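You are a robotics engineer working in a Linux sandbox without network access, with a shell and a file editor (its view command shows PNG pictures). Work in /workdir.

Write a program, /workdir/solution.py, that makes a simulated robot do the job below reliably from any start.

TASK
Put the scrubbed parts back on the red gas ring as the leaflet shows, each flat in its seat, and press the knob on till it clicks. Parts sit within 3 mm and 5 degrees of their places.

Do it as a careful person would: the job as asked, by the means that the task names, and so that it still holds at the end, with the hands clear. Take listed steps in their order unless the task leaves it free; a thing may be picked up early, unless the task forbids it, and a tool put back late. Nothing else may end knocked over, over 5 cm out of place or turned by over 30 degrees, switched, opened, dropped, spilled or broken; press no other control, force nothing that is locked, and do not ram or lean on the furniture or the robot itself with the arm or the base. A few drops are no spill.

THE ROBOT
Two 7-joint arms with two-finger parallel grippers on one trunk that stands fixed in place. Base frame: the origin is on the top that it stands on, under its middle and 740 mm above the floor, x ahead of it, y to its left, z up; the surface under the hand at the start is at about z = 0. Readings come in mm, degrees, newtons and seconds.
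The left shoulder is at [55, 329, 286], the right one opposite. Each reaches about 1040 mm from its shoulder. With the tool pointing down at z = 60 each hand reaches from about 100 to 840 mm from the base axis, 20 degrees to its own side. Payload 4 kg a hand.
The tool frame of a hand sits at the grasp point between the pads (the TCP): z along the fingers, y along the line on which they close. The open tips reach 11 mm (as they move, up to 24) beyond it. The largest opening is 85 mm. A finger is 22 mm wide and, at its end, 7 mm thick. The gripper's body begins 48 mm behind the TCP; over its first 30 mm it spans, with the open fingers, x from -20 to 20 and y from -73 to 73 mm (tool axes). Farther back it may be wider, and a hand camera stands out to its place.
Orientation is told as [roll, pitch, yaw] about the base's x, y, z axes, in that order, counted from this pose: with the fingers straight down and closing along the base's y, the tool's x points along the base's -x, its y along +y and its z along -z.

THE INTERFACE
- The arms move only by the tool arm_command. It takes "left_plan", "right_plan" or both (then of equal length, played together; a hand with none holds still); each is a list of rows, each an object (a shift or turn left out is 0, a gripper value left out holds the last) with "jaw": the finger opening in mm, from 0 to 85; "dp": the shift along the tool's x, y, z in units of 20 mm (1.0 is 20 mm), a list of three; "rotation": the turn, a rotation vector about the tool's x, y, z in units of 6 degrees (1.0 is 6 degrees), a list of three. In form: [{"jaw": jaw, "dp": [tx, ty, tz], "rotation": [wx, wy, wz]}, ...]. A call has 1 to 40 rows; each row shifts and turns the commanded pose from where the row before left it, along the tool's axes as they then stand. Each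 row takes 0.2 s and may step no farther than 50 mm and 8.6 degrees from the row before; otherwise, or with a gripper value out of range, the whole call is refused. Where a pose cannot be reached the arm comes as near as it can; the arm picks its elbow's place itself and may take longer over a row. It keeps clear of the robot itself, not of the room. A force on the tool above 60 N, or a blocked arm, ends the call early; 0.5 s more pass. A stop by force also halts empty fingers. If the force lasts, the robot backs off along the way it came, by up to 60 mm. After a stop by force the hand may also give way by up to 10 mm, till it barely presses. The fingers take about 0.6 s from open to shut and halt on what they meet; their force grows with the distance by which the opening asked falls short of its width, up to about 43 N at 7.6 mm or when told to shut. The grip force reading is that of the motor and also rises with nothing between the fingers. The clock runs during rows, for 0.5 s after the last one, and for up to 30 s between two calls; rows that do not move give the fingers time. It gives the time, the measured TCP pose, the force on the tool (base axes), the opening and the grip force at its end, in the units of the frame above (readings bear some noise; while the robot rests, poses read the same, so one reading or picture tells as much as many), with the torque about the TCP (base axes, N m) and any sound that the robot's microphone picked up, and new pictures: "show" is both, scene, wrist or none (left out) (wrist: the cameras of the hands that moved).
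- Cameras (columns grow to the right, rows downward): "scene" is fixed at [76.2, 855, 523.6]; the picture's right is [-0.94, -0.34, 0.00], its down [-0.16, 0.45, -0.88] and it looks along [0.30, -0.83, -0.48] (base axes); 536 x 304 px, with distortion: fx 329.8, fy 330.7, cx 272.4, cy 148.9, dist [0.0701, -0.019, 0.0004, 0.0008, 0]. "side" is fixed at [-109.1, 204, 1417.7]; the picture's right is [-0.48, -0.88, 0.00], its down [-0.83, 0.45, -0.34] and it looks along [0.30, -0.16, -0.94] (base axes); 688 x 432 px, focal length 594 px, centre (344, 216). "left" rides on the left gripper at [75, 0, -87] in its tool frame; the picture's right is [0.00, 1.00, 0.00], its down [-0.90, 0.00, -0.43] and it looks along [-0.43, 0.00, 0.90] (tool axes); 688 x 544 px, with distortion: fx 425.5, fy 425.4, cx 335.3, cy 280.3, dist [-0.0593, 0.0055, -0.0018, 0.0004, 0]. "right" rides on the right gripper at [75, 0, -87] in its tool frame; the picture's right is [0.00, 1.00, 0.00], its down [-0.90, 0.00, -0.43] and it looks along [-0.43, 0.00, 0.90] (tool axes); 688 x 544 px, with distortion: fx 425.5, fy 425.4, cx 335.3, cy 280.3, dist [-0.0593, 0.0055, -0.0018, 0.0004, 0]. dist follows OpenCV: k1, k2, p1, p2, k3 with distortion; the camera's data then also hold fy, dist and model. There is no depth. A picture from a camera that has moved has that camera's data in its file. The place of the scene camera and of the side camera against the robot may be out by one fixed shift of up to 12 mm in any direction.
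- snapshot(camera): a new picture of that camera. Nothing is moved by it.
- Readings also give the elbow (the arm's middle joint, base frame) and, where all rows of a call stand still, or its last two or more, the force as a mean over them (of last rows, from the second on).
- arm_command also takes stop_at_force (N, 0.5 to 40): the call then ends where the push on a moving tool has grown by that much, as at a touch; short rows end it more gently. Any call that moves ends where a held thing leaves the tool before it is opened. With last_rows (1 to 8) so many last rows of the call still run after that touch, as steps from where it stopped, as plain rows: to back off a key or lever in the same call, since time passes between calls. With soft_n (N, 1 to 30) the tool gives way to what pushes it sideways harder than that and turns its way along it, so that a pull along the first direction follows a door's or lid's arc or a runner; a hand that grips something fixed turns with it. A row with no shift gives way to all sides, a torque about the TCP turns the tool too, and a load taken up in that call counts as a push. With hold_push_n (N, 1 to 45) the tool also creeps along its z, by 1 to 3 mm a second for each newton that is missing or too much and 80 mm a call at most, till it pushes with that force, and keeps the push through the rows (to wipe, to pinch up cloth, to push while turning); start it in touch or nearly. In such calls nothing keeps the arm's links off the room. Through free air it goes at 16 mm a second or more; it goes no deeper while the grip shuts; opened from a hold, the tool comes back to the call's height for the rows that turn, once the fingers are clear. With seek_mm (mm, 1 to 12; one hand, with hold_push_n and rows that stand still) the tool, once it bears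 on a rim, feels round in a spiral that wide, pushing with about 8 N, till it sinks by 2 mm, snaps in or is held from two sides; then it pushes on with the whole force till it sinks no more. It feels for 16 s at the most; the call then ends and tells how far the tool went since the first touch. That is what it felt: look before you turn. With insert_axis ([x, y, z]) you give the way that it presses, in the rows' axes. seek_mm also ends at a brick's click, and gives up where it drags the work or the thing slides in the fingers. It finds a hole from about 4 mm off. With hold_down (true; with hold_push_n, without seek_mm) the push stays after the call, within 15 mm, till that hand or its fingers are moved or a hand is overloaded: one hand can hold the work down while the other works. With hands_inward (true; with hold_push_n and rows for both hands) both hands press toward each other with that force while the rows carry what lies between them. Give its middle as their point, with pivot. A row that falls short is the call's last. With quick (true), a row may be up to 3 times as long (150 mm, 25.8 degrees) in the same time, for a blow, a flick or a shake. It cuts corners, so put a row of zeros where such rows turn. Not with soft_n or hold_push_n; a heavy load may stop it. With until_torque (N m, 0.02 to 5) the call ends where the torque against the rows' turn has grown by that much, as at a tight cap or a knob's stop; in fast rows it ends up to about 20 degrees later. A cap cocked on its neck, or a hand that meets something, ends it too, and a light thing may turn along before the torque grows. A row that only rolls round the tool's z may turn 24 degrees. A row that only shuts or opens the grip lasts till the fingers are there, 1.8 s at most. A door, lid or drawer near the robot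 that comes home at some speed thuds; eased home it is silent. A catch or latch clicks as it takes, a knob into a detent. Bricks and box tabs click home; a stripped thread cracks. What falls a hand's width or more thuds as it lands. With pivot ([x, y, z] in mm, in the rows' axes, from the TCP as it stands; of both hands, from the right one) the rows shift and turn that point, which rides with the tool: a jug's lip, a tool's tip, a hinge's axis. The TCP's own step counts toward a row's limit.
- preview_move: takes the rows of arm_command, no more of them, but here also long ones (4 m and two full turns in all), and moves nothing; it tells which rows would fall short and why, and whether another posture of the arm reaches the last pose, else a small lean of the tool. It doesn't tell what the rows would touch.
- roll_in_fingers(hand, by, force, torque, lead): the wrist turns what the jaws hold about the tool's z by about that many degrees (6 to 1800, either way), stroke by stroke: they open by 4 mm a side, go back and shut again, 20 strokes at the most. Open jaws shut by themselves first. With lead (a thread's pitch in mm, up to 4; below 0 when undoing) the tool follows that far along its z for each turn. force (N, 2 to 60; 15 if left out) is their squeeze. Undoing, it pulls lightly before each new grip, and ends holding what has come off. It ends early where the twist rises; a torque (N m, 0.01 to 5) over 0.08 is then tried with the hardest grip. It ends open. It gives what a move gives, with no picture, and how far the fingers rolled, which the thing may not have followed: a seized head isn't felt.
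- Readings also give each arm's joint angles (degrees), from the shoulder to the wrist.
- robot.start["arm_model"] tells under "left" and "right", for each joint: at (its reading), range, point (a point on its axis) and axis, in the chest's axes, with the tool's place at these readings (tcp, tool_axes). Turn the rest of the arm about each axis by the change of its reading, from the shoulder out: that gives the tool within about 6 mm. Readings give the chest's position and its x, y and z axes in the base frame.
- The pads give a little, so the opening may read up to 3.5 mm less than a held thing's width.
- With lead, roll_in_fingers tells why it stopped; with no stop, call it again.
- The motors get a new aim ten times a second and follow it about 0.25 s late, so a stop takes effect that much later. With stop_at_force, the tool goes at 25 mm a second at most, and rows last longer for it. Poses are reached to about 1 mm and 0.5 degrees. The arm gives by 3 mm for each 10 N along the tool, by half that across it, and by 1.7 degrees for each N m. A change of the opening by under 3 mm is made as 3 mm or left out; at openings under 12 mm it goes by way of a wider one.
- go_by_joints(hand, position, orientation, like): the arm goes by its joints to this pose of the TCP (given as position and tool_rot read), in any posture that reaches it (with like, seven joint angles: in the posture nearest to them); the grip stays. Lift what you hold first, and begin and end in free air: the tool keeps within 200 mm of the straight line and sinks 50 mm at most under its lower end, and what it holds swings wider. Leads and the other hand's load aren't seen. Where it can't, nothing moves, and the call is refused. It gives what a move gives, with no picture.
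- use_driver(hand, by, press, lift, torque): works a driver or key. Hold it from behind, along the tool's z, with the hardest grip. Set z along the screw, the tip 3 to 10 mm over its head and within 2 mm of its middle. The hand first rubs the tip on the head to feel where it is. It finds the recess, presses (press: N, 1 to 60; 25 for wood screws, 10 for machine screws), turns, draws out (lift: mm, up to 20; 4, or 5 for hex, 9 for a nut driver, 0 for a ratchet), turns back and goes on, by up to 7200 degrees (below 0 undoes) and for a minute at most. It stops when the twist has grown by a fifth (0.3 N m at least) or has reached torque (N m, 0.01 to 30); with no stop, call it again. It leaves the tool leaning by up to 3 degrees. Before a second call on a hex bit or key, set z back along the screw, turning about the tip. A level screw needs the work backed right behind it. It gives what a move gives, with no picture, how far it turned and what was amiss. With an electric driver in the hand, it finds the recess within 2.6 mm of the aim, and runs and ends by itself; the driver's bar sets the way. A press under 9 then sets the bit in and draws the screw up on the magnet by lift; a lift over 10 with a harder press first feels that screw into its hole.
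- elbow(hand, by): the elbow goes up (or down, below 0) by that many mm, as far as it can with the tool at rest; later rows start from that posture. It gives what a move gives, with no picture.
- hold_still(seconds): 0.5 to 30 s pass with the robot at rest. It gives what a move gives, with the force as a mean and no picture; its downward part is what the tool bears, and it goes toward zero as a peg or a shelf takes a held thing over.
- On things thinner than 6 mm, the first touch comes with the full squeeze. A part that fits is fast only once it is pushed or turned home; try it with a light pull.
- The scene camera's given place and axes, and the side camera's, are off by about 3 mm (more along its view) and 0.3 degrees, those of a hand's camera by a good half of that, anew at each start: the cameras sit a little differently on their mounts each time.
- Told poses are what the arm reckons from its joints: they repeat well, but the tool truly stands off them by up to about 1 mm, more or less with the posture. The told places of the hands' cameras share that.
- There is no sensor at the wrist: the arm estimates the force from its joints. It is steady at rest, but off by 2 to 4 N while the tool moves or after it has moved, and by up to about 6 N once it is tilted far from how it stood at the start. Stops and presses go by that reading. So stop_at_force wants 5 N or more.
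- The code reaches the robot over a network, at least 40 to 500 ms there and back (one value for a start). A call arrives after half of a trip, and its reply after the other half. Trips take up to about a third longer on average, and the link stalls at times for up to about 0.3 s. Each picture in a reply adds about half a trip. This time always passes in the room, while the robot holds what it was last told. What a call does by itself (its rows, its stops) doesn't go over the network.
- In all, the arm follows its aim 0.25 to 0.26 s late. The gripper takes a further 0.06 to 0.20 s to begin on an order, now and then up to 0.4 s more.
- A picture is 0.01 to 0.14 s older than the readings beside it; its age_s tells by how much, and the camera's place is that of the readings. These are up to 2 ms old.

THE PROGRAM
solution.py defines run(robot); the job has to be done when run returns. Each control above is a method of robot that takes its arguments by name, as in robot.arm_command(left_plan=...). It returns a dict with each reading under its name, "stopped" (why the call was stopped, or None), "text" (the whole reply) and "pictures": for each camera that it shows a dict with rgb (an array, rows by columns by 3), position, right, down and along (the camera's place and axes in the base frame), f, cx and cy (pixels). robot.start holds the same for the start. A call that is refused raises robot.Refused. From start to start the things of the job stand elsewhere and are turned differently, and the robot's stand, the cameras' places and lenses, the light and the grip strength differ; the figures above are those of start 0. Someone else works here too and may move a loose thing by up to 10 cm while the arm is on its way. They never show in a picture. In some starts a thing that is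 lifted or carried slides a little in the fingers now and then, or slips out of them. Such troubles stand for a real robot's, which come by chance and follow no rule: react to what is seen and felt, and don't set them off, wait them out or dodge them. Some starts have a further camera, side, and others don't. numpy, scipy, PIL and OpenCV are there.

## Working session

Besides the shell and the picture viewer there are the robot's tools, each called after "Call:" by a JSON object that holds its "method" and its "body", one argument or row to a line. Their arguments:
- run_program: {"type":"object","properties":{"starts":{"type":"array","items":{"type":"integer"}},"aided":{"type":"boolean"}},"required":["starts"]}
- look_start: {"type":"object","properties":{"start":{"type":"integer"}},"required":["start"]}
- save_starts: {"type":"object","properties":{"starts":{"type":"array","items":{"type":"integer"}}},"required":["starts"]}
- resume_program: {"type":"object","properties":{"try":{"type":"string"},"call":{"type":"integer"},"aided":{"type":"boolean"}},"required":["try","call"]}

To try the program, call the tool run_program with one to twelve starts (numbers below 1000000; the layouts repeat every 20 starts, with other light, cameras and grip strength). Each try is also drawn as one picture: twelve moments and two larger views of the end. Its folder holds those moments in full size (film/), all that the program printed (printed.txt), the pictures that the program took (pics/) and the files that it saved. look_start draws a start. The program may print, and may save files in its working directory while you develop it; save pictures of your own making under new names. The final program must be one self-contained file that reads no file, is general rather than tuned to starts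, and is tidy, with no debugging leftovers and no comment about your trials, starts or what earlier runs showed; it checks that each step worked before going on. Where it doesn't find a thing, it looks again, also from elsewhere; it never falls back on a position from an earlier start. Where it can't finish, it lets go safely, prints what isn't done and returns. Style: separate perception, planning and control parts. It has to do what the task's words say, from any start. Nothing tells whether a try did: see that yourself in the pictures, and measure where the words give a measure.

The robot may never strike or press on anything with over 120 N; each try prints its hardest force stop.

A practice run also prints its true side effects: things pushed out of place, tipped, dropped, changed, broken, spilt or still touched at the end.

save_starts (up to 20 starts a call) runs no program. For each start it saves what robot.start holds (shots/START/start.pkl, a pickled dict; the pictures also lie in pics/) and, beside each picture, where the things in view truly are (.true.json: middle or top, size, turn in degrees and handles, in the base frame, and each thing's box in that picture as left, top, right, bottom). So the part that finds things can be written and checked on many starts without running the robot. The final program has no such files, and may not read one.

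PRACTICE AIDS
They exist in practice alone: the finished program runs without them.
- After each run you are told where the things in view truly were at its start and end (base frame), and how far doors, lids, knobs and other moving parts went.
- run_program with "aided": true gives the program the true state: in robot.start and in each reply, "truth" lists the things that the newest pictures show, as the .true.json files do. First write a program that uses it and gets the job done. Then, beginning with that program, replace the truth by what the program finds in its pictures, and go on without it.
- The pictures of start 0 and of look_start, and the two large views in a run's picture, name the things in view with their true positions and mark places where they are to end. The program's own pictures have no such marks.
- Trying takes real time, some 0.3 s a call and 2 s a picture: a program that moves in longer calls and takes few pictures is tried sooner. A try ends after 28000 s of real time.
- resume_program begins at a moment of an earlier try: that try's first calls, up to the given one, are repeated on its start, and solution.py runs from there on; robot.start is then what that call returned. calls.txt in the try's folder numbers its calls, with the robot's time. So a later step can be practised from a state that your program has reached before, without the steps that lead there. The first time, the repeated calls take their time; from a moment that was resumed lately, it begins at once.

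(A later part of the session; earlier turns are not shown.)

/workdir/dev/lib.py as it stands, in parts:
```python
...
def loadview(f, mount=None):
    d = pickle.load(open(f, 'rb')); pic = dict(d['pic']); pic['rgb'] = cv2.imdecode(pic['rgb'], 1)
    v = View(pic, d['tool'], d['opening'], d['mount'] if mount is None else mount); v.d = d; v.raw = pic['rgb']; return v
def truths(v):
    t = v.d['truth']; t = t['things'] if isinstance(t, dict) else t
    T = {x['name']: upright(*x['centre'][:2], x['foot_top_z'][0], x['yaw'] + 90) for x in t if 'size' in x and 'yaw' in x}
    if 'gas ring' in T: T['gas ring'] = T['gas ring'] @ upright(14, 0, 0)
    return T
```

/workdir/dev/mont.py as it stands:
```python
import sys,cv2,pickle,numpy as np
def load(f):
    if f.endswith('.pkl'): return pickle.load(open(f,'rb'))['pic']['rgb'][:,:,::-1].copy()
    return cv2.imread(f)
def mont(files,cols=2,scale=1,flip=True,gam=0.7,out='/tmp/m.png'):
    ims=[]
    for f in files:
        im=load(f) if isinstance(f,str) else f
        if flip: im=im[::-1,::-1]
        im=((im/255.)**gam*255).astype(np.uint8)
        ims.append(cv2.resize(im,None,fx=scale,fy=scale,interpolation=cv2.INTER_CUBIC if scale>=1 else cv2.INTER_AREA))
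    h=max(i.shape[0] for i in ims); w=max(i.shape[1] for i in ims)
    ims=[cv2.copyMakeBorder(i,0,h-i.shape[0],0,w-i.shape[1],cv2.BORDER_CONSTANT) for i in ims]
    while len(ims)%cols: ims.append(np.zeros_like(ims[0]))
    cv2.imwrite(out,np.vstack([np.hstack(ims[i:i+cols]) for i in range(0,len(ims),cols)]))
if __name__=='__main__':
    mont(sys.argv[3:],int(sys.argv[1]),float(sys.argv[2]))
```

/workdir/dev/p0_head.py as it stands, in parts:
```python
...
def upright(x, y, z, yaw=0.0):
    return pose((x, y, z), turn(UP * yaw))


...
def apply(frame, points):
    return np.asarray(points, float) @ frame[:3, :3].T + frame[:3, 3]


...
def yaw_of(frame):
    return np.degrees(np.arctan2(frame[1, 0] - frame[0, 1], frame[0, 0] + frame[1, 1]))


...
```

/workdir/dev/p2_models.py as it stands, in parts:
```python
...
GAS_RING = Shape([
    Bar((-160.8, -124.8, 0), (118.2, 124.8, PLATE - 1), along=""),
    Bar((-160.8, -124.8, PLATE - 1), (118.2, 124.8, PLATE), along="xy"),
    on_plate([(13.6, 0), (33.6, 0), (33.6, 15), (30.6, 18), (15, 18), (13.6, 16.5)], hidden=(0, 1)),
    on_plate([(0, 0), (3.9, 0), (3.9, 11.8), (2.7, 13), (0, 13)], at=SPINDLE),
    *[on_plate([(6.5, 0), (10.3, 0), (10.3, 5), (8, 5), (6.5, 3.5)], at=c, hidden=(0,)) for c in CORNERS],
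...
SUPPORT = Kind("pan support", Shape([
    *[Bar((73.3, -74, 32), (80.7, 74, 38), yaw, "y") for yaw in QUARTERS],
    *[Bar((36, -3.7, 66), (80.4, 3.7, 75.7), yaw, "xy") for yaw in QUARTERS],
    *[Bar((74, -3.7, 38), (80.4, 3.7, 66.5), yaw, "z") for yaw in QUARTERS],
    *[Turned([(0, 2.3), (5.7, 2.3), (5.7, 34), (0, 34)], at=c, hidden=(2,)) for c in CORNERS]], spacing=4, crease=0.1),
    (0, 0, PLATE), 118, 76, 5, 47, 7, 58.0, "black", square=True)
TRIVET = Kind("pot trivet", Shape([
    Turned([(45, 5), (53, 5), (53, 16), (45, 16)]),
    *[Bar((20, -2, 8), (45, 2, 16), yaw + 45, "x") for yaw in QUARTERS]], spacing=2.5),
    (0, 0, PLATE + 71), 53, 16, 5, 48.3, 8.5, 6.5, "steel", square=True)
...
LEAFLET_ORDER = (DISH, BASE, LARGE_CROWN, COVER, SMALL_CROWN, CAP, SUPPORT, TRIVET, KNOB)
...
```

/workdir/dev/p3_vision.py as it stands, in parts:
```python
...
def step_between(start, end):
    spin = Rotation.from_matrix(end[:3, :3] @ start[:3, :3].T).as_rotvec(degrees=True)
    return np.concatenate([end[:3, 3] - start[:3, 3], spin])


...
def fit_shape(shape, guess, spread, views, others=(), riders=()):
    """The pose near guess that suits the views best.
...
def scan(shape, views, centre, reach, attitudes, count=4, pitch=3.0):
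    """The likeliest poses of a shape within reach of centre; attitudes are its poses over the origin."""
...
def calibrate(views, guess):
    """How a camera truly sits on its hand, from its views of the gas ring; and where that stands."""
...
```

```bash
cd /workdir; cat runs/006_start0/log.txt | cut -c1-220; ls runs/006_start0
```

```text
  [l t=1.8 n=5 at [339.3, 380.3, 229.6] [0.0, -0.1, 0.0] err [-0.7, 0.3, -0.4, -0.1, 0.0, -0.0] F [0.0, 1.7, 0.0] jaw 85.2 J [-121, -19, -90, 118, -21, 63, -139]    ]
15.6 [-24.8, 2.9, -15.0, 119.2, 1.0, 57.9, 119.0] None
  [r t=20.2 n=10 at [340.2, -380.2, 229.6] [0.2, 0.0, 0.1] err [0.2, -0.2, -0.4, 0.2, 0.0, 0.1] F [-0.3, 1.4, -0.2] jaw 85.2 J [-75, 12, -74, 118, 13, 59, 175]    ]
23.9 [-19.8, 2.7, -9.9, 119.5, 0.6, 57.8, 119.7] None
  [r t=26.9 n=11 at [388.9, 13.1, 261.4] [0.4, 10.0, 0.1] err [-0.1, -0.9, 0.2, 0.4, 0.0, 0.0] F [-0.8, 0.2, 0.3] jaw 85.2 J [22, 34, -36, 75, 11, 82, 125] {'show': 'wrist'}   ]
  [view 1 right t=26.9]
  [r t=30.4 n=14 at [361.5, -10.5, 252.4] [-0.2, 10.2, -99.9] err [-0.3, -0.7, 1.2, 0.2, 0.2, 0.1] F [1.0, -0.4, -0.7] jaw 85.2 J [30, 16, -15, 100, -2, 57, 37] {'show': 'wrist'}   ]
  [view 2 right t=30.4]
  [r t=32.7 n=8 at [362.3, 18.5, 177.4] [0.1, -10.0, -55.2] err [-0.3, -0.3, 0.7, 0.1, -0.1, -0.2] F [1.4, 0.2, 0.6] jaw 85.2 J [43, 32, -19, 92, 21, 64, 55] {'show': 'wrist'}   ]
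  [view 3 right t=32.7]
  [r t=34.6 n=6 at [403.7, -7.9, 158.9] [0.2, 15.4, -29.9] err [0.0, -0.2, 0.5, 0.4, 0.3, 0.0] F [0.2, -0.4, -1.1] jaw 85.2 J [14, 39, -34, 88, 7, 62, 105] {'show': 'wrist'}   ]
  [view 4 right t=34.6]
  [r t=37.0 n=8 at [351.4, 9.8, 195.3] [0.1, -9.9, 15.0] err [-0.2, -0.3, 0.7, 0.1, 0.1, 0.0] F [0.2, -1.4, -0.6] jaw 85.2 J [25, 26, -39, 104, 29, 53, 117] {'show': 'wrist'}   ]
  [view 5 right t=37.0]
  [r t=37.9 n=1 at [351.6, 9.7, 195.1] [0.1, -9.9, 14.9] err [-0.0, -0.4, 0.5, 0.1, 0.1, -0.1] F [0.4, -1.5, -0.7] jaw 85.2 J [25, 26, -39, 104, 29, 53, 117]    ]
  [r t=38.7 n=1 at [351.6, 9.7, 195.2] [0.1, -9.9, 14.9] err [-0.0, -0.4, 0.6, 0.1, 0.1, -0.1] F [0.3, -1.6, -0.8] jaw 85.2 J [25, 26, -39, 104, 29, 53, 117]    ]
  [r t=39.5 n=1 at [352.7, 9.8, 195.5] [0.1, -9.9, 14.9] err [0.4, -0.3, 0.9, 0.1, 0.1, -0.1] F [0.4, -1.1, -0.9] jaw 85.2 J [25, 26, -39, 103, 29, 53, 117]    ]
  [r t=41.1 n=5 at [352.5, 9.8, 195.4] [0.1, -9.9, 14.9] err [0.2, -0.3, 0.8, 0.1, 0.1, -0.1] F [0.5, -1.0, -0.8] jaw 85.2 J [25, 26, -39, 103, 29, 53, 117]    ]
  [r t=41.9 n=1 at [352.5, 9.8, 195.4] [0.1, -9.9, 14.9] err [0.2, -0.3, 0.8, 0.1, 0.1, -0.1] F [0.6, -0.8, -0.8] jaw 85.2 J [25, 26, -39, 103, 29, 53, 117]    ]
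  [r t=42.8 n=1 at [352.5, 9.8, 195.4] [0.1, -9.9, 14.9] err [0.2, -0.3, 0.8, 0.1, 0.1, -0.1] F [0.5, -0.9, -0.8] jaw 85.2 J [25, 26, -39, 103, 29, 53, 117]    ]
  [r t=43.6 n=1 at [352.5, 9.8, 195.4] [0.1, -9.9, 14.9] err [-0.5, -0.3, 0.8, 0.1, 0.1, -0.1] F [0.7, -0.9, -1.0] jaw 85.2 J [25, 26, -39, 103, 29, 53, 117]    ]
  [r t=45.2 n=5 at [352.6, 9.8, 195.4] [0.1, -9.9, 14.9] err [-0.4, -0.3, 0.8, 0.1, 0.1, -0.1] F [0.6, -0.9, -0.9] jaw 85.2 J [25, 26, -39, 103, 29, 53, 117]    ]
  [r t=46.2 n=2 at [353.6, 9.8, 175.5] [0.1, -9.9, 14.9] err [0.6, -0.3, 0.9, 0.1, 0.1, -0.1] F [0.1, 0.1, -0.4] jaw 85.2 J [26, 27, -38, 105, 31, 50, 115]    ]
  [r t=47.0 n=1 at [353.3, 10.0, 175.4] [0.1, -9.9, 14.9] err [0.3, -0.1, 0.8, 0.1, 0.1, -0.1] F [0.2, -0.4, -0.2] jaw 85.2 J [26, 27, -38, 105, 31, 50, 115]    ]
  [r t=47.8 n=1 at [354.1, 10.4, 175.6] [0.1, -9.9, 14.9] err [0.4, 0.3, 1.0, 0.1, 0.1, -0.1] F [1.0, -0.8, -1.4] jaw 85.2 J [26, 27, -38, 105, 31, 50, 115]    ]
  [r t=49.5 n=5 at [354.2, 10.2, 175.4] [0.1, -9.9, 14.9] err [0.5, 0.1, 0.8, 0.1, 0.1, -0.1] F [0.7, -0.9, -0.6] jaw 85.2 J [26, 28, -38, 105, 31, 50, 115]    ]
  [r t=50.3 n=1 at [353.5, 9.8, 170.2] [0.1, -9.8, 14.9] err [-0.2, -0.3, 0.6, 0.0, 0.2, -0.1] F [0.9, -0.7, 0.6] jaw 85.2 J [26, 28, -38, 106, 32, 49, 115]    ]
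  [r t=51.1 n=1 at [353.7, 9.8, 170.6] [0.1, -9.9, 14.9] err [-0.0, -0.3, 1.0, 0.1, 0.1, -0.1] F [1.0, -0.7, 0.7] jaw 85.2 J [26, 28, -38, 106, 32, 49, 115]    ]
  [r t=52.0 n=1 at [355.2, 9.2, 170.5] [0.1, -9.9, 14.9] err [0.8, -0.9, 0.9, 0.1, 0.1, -0.1] F [0.1, -0.2, 1.3] jaw 85.2 J [26, 28, -38, 105, 32, 49, 115]    ]
  [r t=53.6 n=5 at [355.1, 9.2, 170.5] [0.1, -9.9, 14.9] err [0.7, -0.9, 0.9, 0.1, 0.1, -0.1] F [0.0, 0.1, 1.4] jaw 85.2 J [26, 28, -38, 105, 32, 49, 115]    ]
  [r t=54.4 n=1 at [354.7, 9.6, 165.0] [0.1, -9.8, 14.9] err [0.3, -0.5, 0.4, 0.0, 0.2, -0.1] F [-0.5, -0.6, 0.4] jaw 85.2 J [27, 28, -37, 106, 32, 48, 114]    ]
  [r t=55.2 n=1 at [355.1, 9.4, 165.4] [0.1, -9.9, 14.9] err [0.7, -0.7, 0.8, 0.1, 0.1, -0.1] F [-0.3, -0.6, 0.4] jaw 85.2 J [27, 28, -37, 106, 32, 48, 114]    ]
  [r t=56.0 n=1 at [355.1, 9.4, 165.3] [0.1, -9.9, 14.9] err [-0.0, -0.7, 0.7, 0.1, 0.1, -0.1] F [-0.5, -0.5, 0.6] jaw 85.2 J [27, 28, -37, 106, 32, 48, 114]    ]
  [r t=57.7 n=5 at [355.1, 9.4, 165.3] [0.1, -9.9, 14.9] err [-0.0, -0.7, 0.7, 0.1, 0.1, -0.1] F [-0.4, -0.3, 0.6] jaw 85.2 J [27, 28, -37, 106, 32, 48, 114]    ]
  [r t=60.9 n=13 at [420.0, -324.1, 252.4] [-0.2, 10.3, -75.1] err [-0.4, -1.7, -0.4, 0.2, 0.3, -0.1] F [0.7, 1.8, -0.8] jaw 85.2 J [-24, 14, -21, 102, -5, 68, 111] {'show': 'wrist'}   ]
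  [view 6 right t=60.9]
  [r t=62.7 n=5 at [300.9, -323.0, 253.2] [0.0, 10.1, -105.0] err [-0.7, -0.6, 0.4, 0.1, -0.0, -0.0] F [1.5, -0.7, 0.2] jaw 85.2 J [-29, -6, -16, 124, -13, 63, 95] {'show': 'wrist'}   ]
  [view 7 right t=62.7]
  [r t=64.4 n=5 at [330.3, -387.0, 220.0] [-0.1, 0.3, -70.1] err [0.3, -1.0, 0.0, 0.2, 0.2, -0.1] F [0.0, 1.4, 0.5] jaw 85.2 J [-27, 3, -15, 121, 1, 56, 121]    ]
  [l t=67.2 n=11 at [387.3, 13.1, 261.7] [-0.2, 10.0, -0.5] err [-1.7, -0.9, 0.5, -0.2, 0.0, -0.5] F [-0.8, 2.0, -0.8] jaw 85.2 J [19, 32, -35, 79, 10, 81, 128] {'show': 'wrist'}   ]
  [view 8 left t=67.2]
  [l t=70.8 n=14 at [360.5, 36.7, 252.3] [-0.3, 10.0, 99.9] err [-1.3, -1.1, 1.1, 0.1, -0.3, -0.0] F [0.4, 2.4, 0.5] jaw 85.2 J [27, 14, -16, 103, -3, 56, 40] {'show': 'wrist'}   ]
  [view 9 left t=70.8]
  [l t=73.1 n=8 at [361.7, 7.7, 177.3] [0.1, -10.0, 54.9] err [-0.9, -1.5, 0.6, 0.1, 0.1, -0.1] F [-0.2, 1.4, 0.0] jaw 85.2 J [41, 29, -19, 96, 21, 62, 57] {'show': 'wrist'}   ]
  [view 10 left t=73.1]
  [l t=75.0 n=6 at [402.8, 35.4, 159.9] [-0.2, 15.1, 29.7] err [-0.9, -0.3, 1.5, -0.2, -0.0, -0.2] F [-0.2, 2.8, -0.7] jaw 85.2 J [10, 38, -35, 92, 7, 62, 107] {'show': 'wrist'}   ]
  [view 11 left t=75.0]
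  [l t=77.3 n=8 at [349.7, 17.2, 195.7] [0.0, -10.4, -15.3] err [-1.9, -0.7, 1.1, -0.1, -0.4, -0.3] F [0.0, 1.5, 0.4] jaw 85.2 J [21, 23, -41, 108, 29, 50, 119] {'show': 'wrist'}   ]
  [view 12 left t=77.3]
  [l t=80.6 n=13 at [419.9, 350.1, 252.8] [-0.1, 10.2, 74.8] err [-0.5, -0.3, -0.0, -0.2, -0.0, -0.2] F [0.0, 0.8, 0.5] jaw 85.2 J [-27, 15, -20, 102, -5, 68, 115] {'show': 'wrist'}   ]
  [view 13 left t=80.6]
  [l t=82.4 n=5 at [301.4, 350.5, 252.3] [-0.1, 10.2, 104.9] err [-0.2, 0.1, -0.5, -0.2, -0.1, -0.1] F [0.1, 2.0, 0.8] jaw 85.2 J [-34, -5, -14, 123, -13, 63, 101] {'show': 'wrist'}   ]
  [view 14 left t=82.4]
  [l t=84.1 n=5 at [330.3, 413.9, 220.2] [-0.2, 0.1, 69.9] err [0.3, -0.1, 0.2, -0.2, -0.2, -0.1] F [0.3, 1.2, 0.7] jaw 85.2 J [-31, 4, -14, 121, 1, 56, 127]    ]
calls.txt
film
film.png
log.txt
pics
printed.txt
solution.py
v001.pkl
v002.pkl
v003.pkl
v004.pkl
v005.pkl
v006.pkl
v007.pkl
v008.pkl
v009.pkl
v010.pkl
v011.pkl
v012.pkl
v013.pkl
v014.pkl
```

View /workdir/start0/pics/000_side.png

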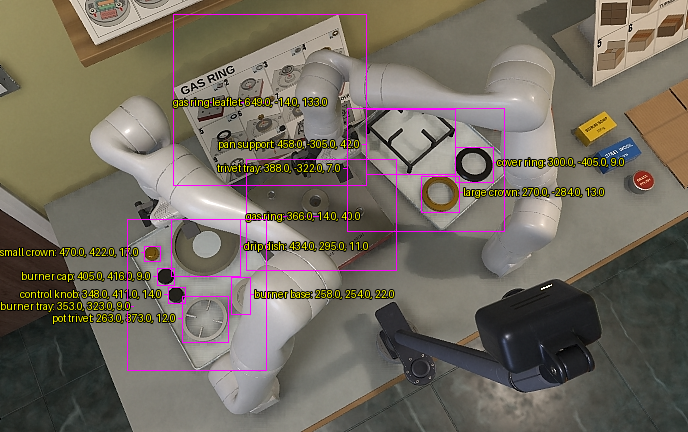

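```bash
cd /workdir/dev; cat > t1.py <<'E'
from lib import *
vs=[loadview(f'../runs/006_start9/v{i:03d}.pkl') for i in (1,3,6,7,13,14)]
mont([v.raw[:,:,::-1] for v in vs],3,0.9)
E
python3 t1.py
```

```text
(no output)
```

View /tmp/m.png

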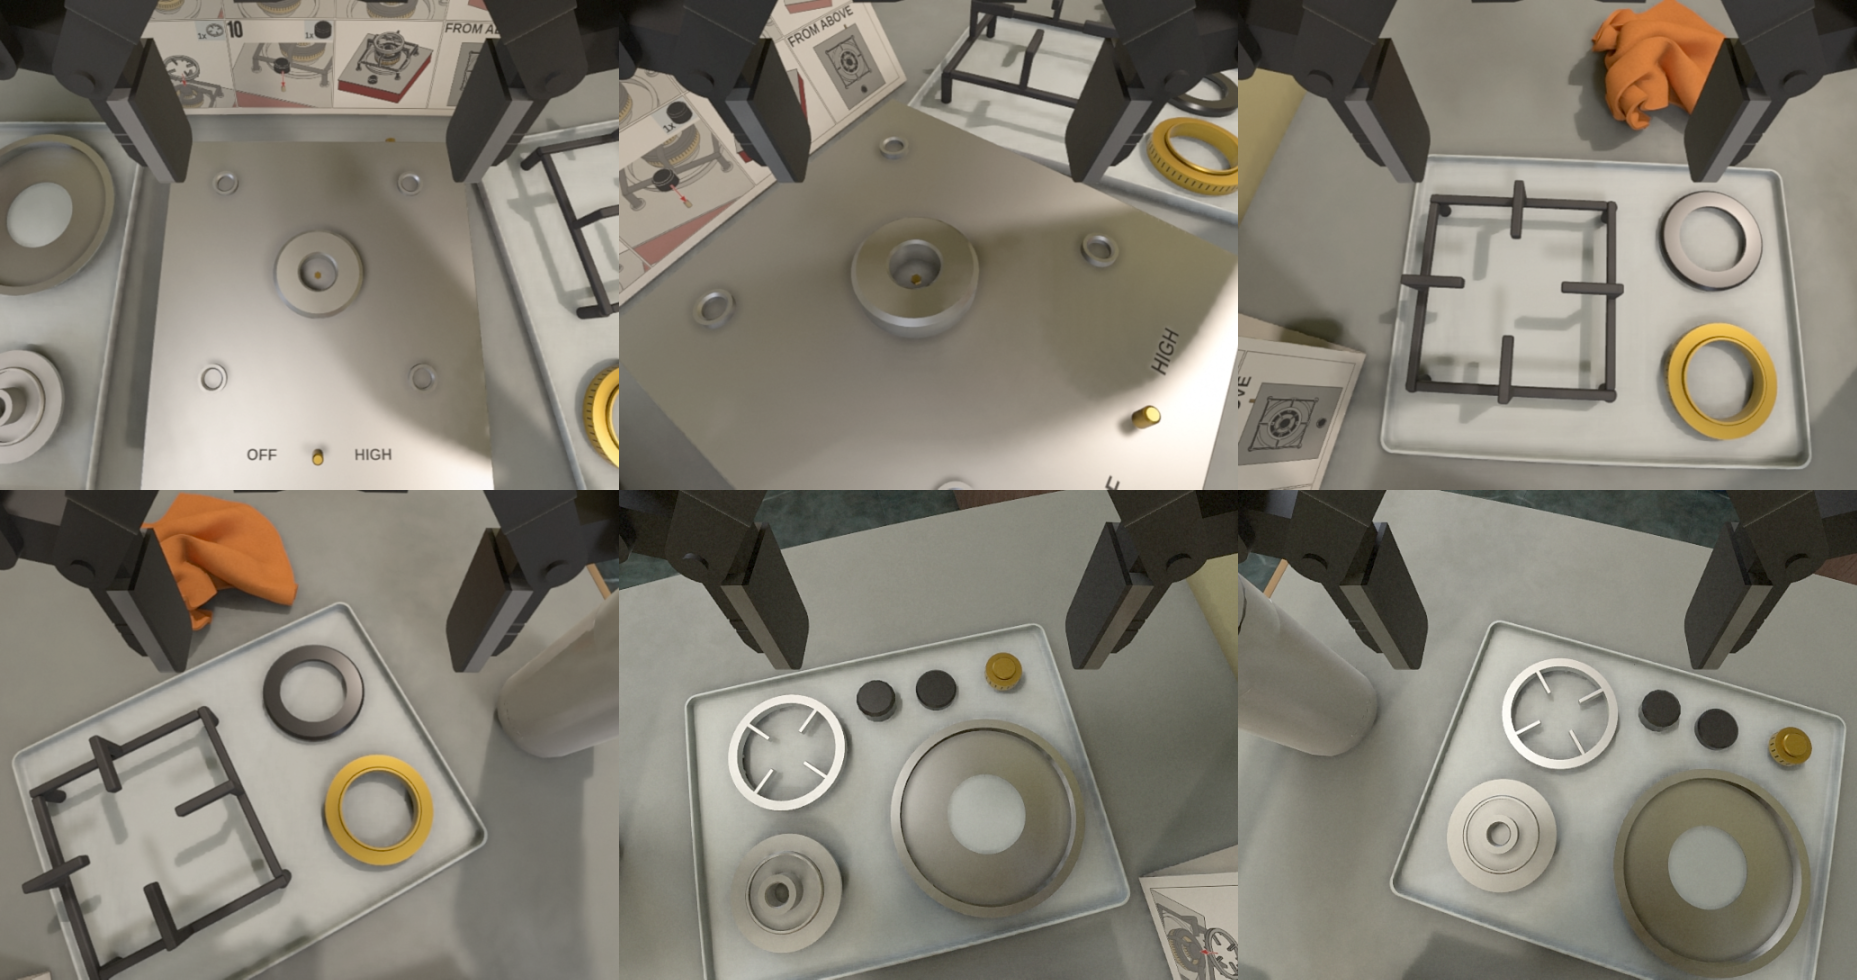

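```bash
cd /workdir/dev; cat > t2.py <<'E'
from lib import *
for s in (0,9,12):
  for name,first in (('right',1),('left',8)):
    vs=[loadview(f'../runs/006_start{s}/v{i:03d}.pkl') for i in range(first,first+7)]
    T={}
    for v in vs: T.update(truths(v))
    t=time.time()
    cands=scan(GAS_RING,vs[:1],(360,50),150,[upright(0,0,0,y) for y in range(-16,17,4)],pitch=4.0)
    fits=[fit_shape(GAS_RING,c,(4,4,2,.3,.3,3),vs[:1]) for c in cands]
    print(s,name,'scan',round(time.time()-t,2),[round(f.score,2) for f in fits])
    best=max(fits,key=lambda f:f.score)
    t=time.time()
    mount,ring,n=calibrate(vs[:5],upright(*best.place[:2,3],0,yaw_of(best.place)))
    print('  cal',round(time.time()-t,2),n,'mount',step_between(np.eye(4),mount),'ring err',step_between(T['gas ring'],ring))
    sv=[loadview(f'../runs/006_start{s}/v{i:03d}.pkl',mount) for i in range(first+5,first+7)]
    c=apply(ring,(-15,320*(1 if name=='left' else -1),0))
    for k in LEAFLET_ORDER:
        t=time.time()
        att=[upright(0,0,4,y) for y in (range(-45,45,5) if k is SUPPORT else range(-45,45,15) if k is TRIVET else [0])]
        cands=scan(k.shape,sv,c,200,att,pitch=3.0 if k.radius<30 else 4.0)
        t1=time.time()-t
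        fits=[fit_shape(k.shape,c_,(3,3,1,.3,.3,8 if k is TRIVET else 3 if k.square else 0),sv) for c_ in cands]
        b=max(fits,key=lambda f:f.score)
        e=step_between(T[k.name],b.place) if k.name in T else None
        print('   ',k.name.ljust(13),round(t1,2),round(time.time()-t,2),[round(f.score,2) for f in fits],e if e is None or abs(e[:2]).max()<30 else 'other')
E
python3 t2.py
```

```text
0 right scan 0.67 [np.float64(0.55), np.float64(0.25), np.float64(0.19), np.float64(0.19)]
  cal 0.28 5 mount [0.33 0.52 2.06 0.06 0.2  0.01] ring err [-1.21  0.45 -0.06  0.02  0.07  0.08]
    drip dish     0.15 0.33 [np.float64(0.24), np.float64(0.24), np.float64(0.26), np.float64(0.22)] other
    burner base   0.09 0.3 [np.float64(0.41), np.float64(0.38), np.float64(0.2), np.float64(0.24)] other
    large crown   0.09 0.3 [np.float64(0.59), np.float64(0.37), np.float64(0.22), np.float64(0.18)] [ -0.35  -0.01  -2.23   0.01   0.13 -14.  ]
    cover ring    0.09 0.28 [np.float64(0.62), np.float64(0.37), np.float64(0.25), np.float64(0.24)] [ -0.06  -0.04  -1.81  -0.29   0.14 -14.  ]
    small crown   0.16 0.29 [np.float64(0.31), np.float64(0.27), np.float64(0.23), np.float64(0.24)] other
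    burner cap    0.15 0.3 [np.float64(0.29), np.float64(0.29), np.float64(0.22), np.float64(0.28)] other
    pan support   2.93 3.18 [np.float64(0.67), np.float64(0.29), np.float64(0.29), np.float64(0.29)] [-1.91  1.22 -1.21 -0.14 -0.15  0.06]
    pot trivet    0.55 0.74 [np.float64(0.26), np.float64(0.23), np.float64(0.26), np.float64(0.22)] other
    control knob  0.13 0.23 [np.float64(0.26), np.float64(0.28), np.float64(0.29), np.float64(0.31)] other
0 left scan 0.56 [np.float64(0.72), np.float64(0.2), np.float64(0.2), np.float64(0.18)]
  cal 0.27 5 mount [-0.04  0.67  6.5   0.06 -0.1   0.34] ring err [ 0.72 -0.81  0.24 -0.01 -0.04 -0.25]
    drip dish     0.13 0.3 [np.float64(0.74), np.float64(0.23), np.float64(0.21), np.float64(0.21)] [ 0.68  0.67 -3.16  0.07 -0.23 -5.  ]
    burner base   0.09 0.27 [np.float64(0.63), np.float64(0.26), np.float64(0.25), np.float64(0.24)] [ 0.9   1.83 -2.59 -0.03  0.39 -5.  ]
    large crown   0.08 0.26 [np.float64(0.46), np.float64(0.29), np.float64(0.31), np.float64(0.3)] other
    cover ring    0.09 0.26 [np.float64(0.48), np.float64(0.35), np.float64(0.29), np.float64(0.3)] other
    small crown   0.14 0.28 [np.float64(0.37), np.float64(0.64), np.float64(0.34), np.float64(0.3)] [ 1.07  0.01 -2.28  0.05 -0.02 -5.  ]
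    burner cap    0.15 0.28 [np.float64(0.75), np.float64(0.57), np.float64(0.46), np.float64(0.41)] [ 1.53  0.82 -2.5  -0.    0.02 -5.  ]
    pan support   2.85 3.14 [np.float64(0.27), np.float64(0.23), np.float64(0.19), np.float64(0.23)] other
    pot trivet    0.6 0.82 [np.float64(0.74), np.float64(0.21), np.float64(0.24), np.float64(0.22)] [ 1.11  2.03 -3.65  0.21  0.22  0.04]
    control knob  0.14 0.27 [np.float64(0.78), np.float64(0.57), np.float64(0.48), np.float64(0.39)] [ 1.67  0.74 -2.36 -0.07 -0.08 -5.  ]
9 right scan 0.66 [np.float64(0.72), np.float64(0.3), np.float64(0.21), np.float64(0.26)]
  cal 0.28 5 mount [ 0.55  0.36 -0.81 -0.01  0.08  0.1 ] ring err [ 0.04  0.88 -0.15  0.16  0.    0.11]
    drip dish     0.15 0.35 [np.float64(0.24), np.float64(0.25), np.float64(0.22), np.float64(0.21)] other
    burner base   0.1 0.32 [np.float64(0.43), np.float64(0.43), np.float64(0.2), np.float64(0.17)] other
    large crown   0.1 0.3 [np.float64(0.66), np.float64(0.45), np.float64(0.22), np.float64(0.16)] [  0.93   0.07  -2.54   0.02   0.41 -12.  ]
    cover ring    0.09 0.27 [np.float64(0.71), np.float64(0.4), np.float64(0.26), np.float64(0.19)] [  0.9    0.21  -2.88  -0.4    0.27 -12.  ]
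    small crown   0.15 0.28 [np.float64(0.26), np.float64(0.27), np.float64(0.21), np.float64(0.21)] other
    burner cap    0.14 0.28 [np.float64(0.28), np.float64(0.2), np.float64(0.32), np.float64(0.28)] other
    pan support   2.87 3.16 [np.float64(0.71), np.float64(0.26), np.float64(0.35), np.float64(0.29)] [-0.21  0.79 -0.72  0.13 -0.41  0.46]
    pot trivet    0.61 0.84 [np.float64(0.31), np.float64(0.23), np.float64(0.24), np.float64(0.23)] other
    control knob  0.14 0.28 [np.float64(0.27), np.float64(0.22), np.float64(0.28), np.float64(0.26)] other
9 left scan 0.64 [np.float64(0.75), np.float64(0.16), np.float64(0.5), np.float64(0.16)]
  cal 0.28 5 mount [ 0.9  -0.39  0.95  0.08 -0.04  0.09] ring err [-0.22  1.02  0.03 -0.01 -0.02  0.  ]
    drip dish     0.15 0.34 [np.float64(0.8), np.float64(0.23), np.float64(0.22), np.float64(0.23)] [ 0.47  0.9  -2.49  0.03 -0.12  2.  ]
    burner base   0.1 0.31 [np.float64(0.68), np.float64(0.28), np.float64(0.26), np.float64(0.19)] [-0.53  0.87 -1.86  0.    0.24  2.  ]
    large crown   0.1 0.3 [np.float64(0.47), np.float64(0.3), np.float64(0.33), np.float64(0.3)] other
    cover ring    0.1 0.28 [np.float64(0.5), np.float64(0.34), np.float64(0.33), np.float64(0.3)] other
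    small crown   0.15 0.29 [np.float64(0.71), np.float64(0.42), np.float64(0.35), np.float64(0.3)] [ 0.39  1.19 -2.02 -0.02  0.01  2.  ]
    burner cap    0.15 0.29 [np.float64(0.77), np.float64(0.61), np.float64(0.46), np.float64(0.46)] [ 0.47  0.3  -1.78 -0.    0.    2.  ]
    pan support   2.91 3.18 [np.float64(0.23), np.float64(0.25), np.float64(0.2), np.float64(0.24)] other
    pot trivet    0.64 0.86 [np.float64(0.75), np.float64(0.24), np.float64(0.26), np.float64(0.23)] [ 0.37  1.42 -3.18  0.18  0.08  0.22]
    control knob  0.14 0.27 [np.float64(0.81), np.float64(0.57), np.float64(0.51), np.float64(0.45)] [ 0.49  0.86 -1.7  -0.06 -0.05  2.  ]
12 right scan 0.63 [np.float64(0.66), np.float64(0.27), np.float64(0.17), np.float64(0.2)]
  cal 0.28 5 mount [-0.36  0.73  2.6  -0.08  0.07  0.12] ring err [ 0.84  0.61 -0.12  0.07 -0.12  0.27]
    drip dish     0.13 0.31 [np.float64(0.26), np.float64(0.23), np.float64(0.18), np.float64(0.24)] other
    burner base   0.09 0.29 [np.float64(0.42), np.float64(0.42), np.float64(0.19), np.float64(0.2)] other
    large crown   0.08 0.28 [np.float64(0.62), np.float64(0.4), np.float64(0.21), np.float64(0.23)] [ 1.2  -1.3  -4.12  0.06  0.48 -9.  ]
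    cover ring    0.08 0.26 [np.float64(0.65), np.float64(0.38), np.float64(0.25), np.float64(0.26)] [ 1.57 -1.02 -2.99 -0.44  0.25 -9.  ]
    small crown   0.13 0.26 [np.float64(0.27), np.float64(0.24), np.float64(0.27), np.float64(0.25)] other
    burner cap    0.13 0.25 [np.float64(0.28), np.float64(0.23), np.float64(0.31), np.float64(0.23)] other
    pan support   2.56 2.83 [np.float64(0.71), np.float64(0.33), np.float64(0.27), np.float64(0.3)] [ 0.64 -0.26 -1.28 -0.19 -0.37 -0.19]
    pot trivet    0.56 0.78 [np.float64(0.28), np.float64(0.24), np.float64(0.22), np.float64(0.21)] other
    control knob  0.14 0.26 [np.float64(0.29), np.float64(0.32), np.float64(0.29), np.float64(0.29)] other
12 left scan 0.64 [np.float64(0.67), np.float64(0.19), np.float64(0.18), np.float64(0.2)]
  cal 0.27 5 mount [ 1.5   0.16  0.55 -0.07 -0.06 -0.03] ring err [ 0.53 -0.53  0.06 -0.05 -0.02  0.28]
    drip dish     0.13 0.31 [np.float64(0.58), np.float64(0.21), np.float64(0.22), np.float64(0.22)] [ 0.74  0.68 -4.3  -0.03 -0.53  1.  ]
    burner base   0.09 0.29 [np.float64(0.58), np.float64(0.25), np.float64(0.25), np.float64(0.24)] [-0.04  0.53 -1.42 -0.19  0.36  1.  ]
    large crown   0.09 0.28 [np.float64(0.45), np.float64(0.29), np.float64(0.27), np.float64(0.19)] other
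    cover ring    0.09 0.27 [np.float64(0.47), np.float64(0.34), np.float64(0.29), np.float64(0.27)] other
    small crown   0.14 0.27 [np.float64(0.38), np.float64(0.51), np.float64(0.36), np.float64(0.27)] [ 0.17  0.31 -3.93 -0.03  0.02  1.  ]
    burner cap    0.14 0.27 [np.float64(0.61), np.float64(0.53), np.float64(0.43), np.float64(0.36)] [ 0.65  1.64 -3.92  0.02  0.02  1.  ]
    pan support   2.7 2.97 [np.float64(0.26), np.float64(0.15), np.float64(0.23), np.float64(0.18)] other
    pot trivet    0.58 0.78 [np.float64(0.66), np.float64(0.23), np.float64(0.23), np.float64(0.22)] [ 0.1   1.39 -5.44  0.5   0.42  0.48]
    control knob  0.13 0.24 [np.float64(0.61), np.float64(0.42), np.float64(0.4), np.float64(0.39)] [ 0.55  0.48 -2.76 -0.1  -0.03  1.  ]
```

```bash
cd /workdir/dev; python3 - <<'E'
from lib import *
v=loadview('../runs/006_start9/v013.pkl'); t=v.d['truth']; t=t['things'] if isinstance(t,dict) else t
for x in t: print(x)
v=loadview('../runs/006_start9/v001.pkl'); t=v.d['truth']; t=t['things'] if isinstance(t,dict) else t
for x in t: print(x)
E
```

```text
{'name': 'gas ring', 'centre': [354.0, 1.0, 40.0], 'size': [254.0, 300.0, 80.0], 'yaw': -90.0, 'tilt': 0, 'foot_top_z': [0.0, 80.0]}
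{'name': 'drip dish', 'centre': [439.0, 284.0, 11.0], 'size': [168.0, 168.0, 14.0], 'yaw': -92.0, 'tilt': 0, 'foot_top_z': [4.0, 18.0]}
{'name': 'burner base', 'centre': [261.0, 265.0, 22.0], 'size': [92.0, 92.0, 36.0], 'yaw': -92.0, 'tilt': 0, 'foot_top_z': [4.0, 40.0]}
{'name': 'large crown', 'centre': [247.0, -284.0, 13.0], 'size': [94.0, 94.0, 18.0], 'yaw': -78.0, 'tilt': 0, 'foot_top_z': [4.0, 22.0]}
{'name': 'cover ring', 'centre': [274.0, -406.0, 9.0], 'size': [98.0, 98.0, 10.0], 'yaw': -78.0, 'tilt': 0, 'foot_top_z': [4.0, 14.0]}
{'name': 'small crown', 'centre': [490.0, 405.0, 17.0], 'size': [34.0, 34.0, 25.0], 'yaw': -92.0, 'tilt': 0, 'foot_top_z': [4.0, 29.0]}
{'name': 'burner cap', 'centre': [425.0, 408.0, 9.0], 'size': [39.0, 39.0, 10.0], 'yaw': -92.0, 'tilt': 0, 'foot_top_z': [4.0, 14.0]}
{'name': 'pan support', 'centre': [434.0, -310.0, 42.0], 'size': [168.0, 168.0, 76.0], 'yaw': -78.0, 'tilt': 0, 'foot_top_z': [4.0, 80.0]}
{'name': 'pot trivet', 'centre': [279.0, 382.0, 12.0], 'size': [106.0, 106.0, 16.0], 'yaw': -92.0, 'tilt': 0, 'foot_top_z': [4.0, 20.0]}
{'name': 'control knob', 'centre': [368.0, 409.0, 14.0], 'size': [36.0, 36.0, 20.0], 'yaw': -92.0, 'tilt': 0, 'foot_top_z': [4.0, 24.0]}
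{'name': 'trivet tray', 'centre': [364.0, -325.0, 7.0], 'size': [270.0, 360.0, 14.0], 'yaw': -78.0, 'tilt': 0, 'foot_top_z': [0.0, 14.0]}
{'name': 'burner tray', 'centre': [362.0, 321.0, 9.0], 'size': [270.0, 360.0, 18.0], 'yaw': -92.0, 'tilt': 0, 'foot_top_z': [0.0, 18.0]}
{'name': 'orange cloth', 'centre': [363.0, -570.0, 26.0], 'corners': [[266.0, -512.0, 18.0], [288.0, -652.0, 3.0], [429.0, -632.0, 8.0], [379.0, -489.0, 47.0]], 'top_z': 71.0, 'own_corners': [[437.0, -607.0, 3.0], [354.0, -523.0, 3.0], [266.0, -515.0, 3.0], [362.0, -694.0, 3.0]], 'lies_open': 0.28}
{'name': 'soap box', 'centre': [230.0, -740.0, 17.0], 'size': [90.0, 50.0, 34.0], 'yaw': -86.0, 'tilt': 0, 'foot_top_z': [0.0, 34.0]}
{'name': 'steel wool box', 'centre': [140.0, -740.0, 20.0], 'size': [100.0, 52.0, 40.0], 'yaw': -93.0, 'tilt': 0, 'foot_top_z': [0.0, 40.0]}
{'name': 'gas ring', 'centre': [354.0, 1.0, 40.0], 'size': [254.0, 300.0, 80.0], 'yaw': -90.0, 'tilt': 0, 'foot_top_z': [0.0, 80.0]}
{'name': 'drip dish', 'centre': [439.0, 284.0, 11.0], 'size': [168.0, 168.0, 14.0], 'yaw': -92.0, 'tilt': 0, 'foot_top_z': [4.0, 18.0]}
{'name': 'burner base', 'centre': [261.0, 265.0, 22.0], 'size': [92.0, 92.0, 36.0], 'yaw': -92.0, 'tilt': 0, 'foot_top_z': [4.0, 40.0]}
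{'name': 'large crown', 'centre': [247.0, -284.0, 13.0], 'size': [94.0, 94.0, 18.0], 'yaw': -78.0, 'tilt': 0, 'foot_top_z': [4.0, 22.0]}
{'name': 'cover ring', 'centre': [274.0, -406.0, 9.0], 'size': [98.0, 98.0, 10.0], 'yaw': -78.0, 'tilt': 0, 'foot_top_z': [4.0, 14.0]}
{'name': 'small crown', 'centre': [490.0, 405.0, 17.0], 'size': [34.0, 34.0, 25.0], 'yaw': -92.0, 'tilt': 0, 'foot_top_z': [4.0, 29.0]}
{'name': 'burner cap', 'centre': [425.0, 408.0, 9.0], 'size': [39.0, 39.0, 10.0], 'yaw': -92.0, 'tilt': 0, 'foot_top_z': [4.0, 14.0]}
{'name': 'pan support', 'centre': [434.0, -310.0, 42.0], 'size': [168.0, 168.0, 76.0], 'yaw': -78.0, 'tilt': 0, 'foot_top_z': [4.0, 80.0]}
{'name': 'pot trivet', 'centre': [279.0, 382.0, 12.0], 'size': [106.0, 106.0, 16.0], 'yaw': -92.0, 'tilt': 0, 'foot_top_z': [4.0, 20.0]}
{'name': 'control knob', 'centre': [368.0, 409.0, 14.0], 'size': [36.0, 36.0, 20.0], 'yaw': -92.0, 'tilt': 0, 'foot_top_z': [4.0, 24.0]}
{'name': 'burner tray', 'centre': [362.0, 321.0, 9.0], 'size': [270.0, 360.0, 18.0], 'yaw': -92.0, 'tilt': 0, 'foot_top_z': [0.0, 18.0]}
{'name': 'gas ring leaflet', 'centre': [649.0, -14.0, 133.0], 'size': [420.0, 193.0, 265.0], 'yaw': -90.0, 'tilt': 0, 'foot_top_z': [0.0, 265.0]}
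{'name': 'trivet tray', 'centre': [364.0, -325.0, 7.0], 'size': [270.0, 360.0, 14.0], 'yaw': -78.0, 'tilt': 0, 'foot_top_z': [0.0, 14.0]}
```

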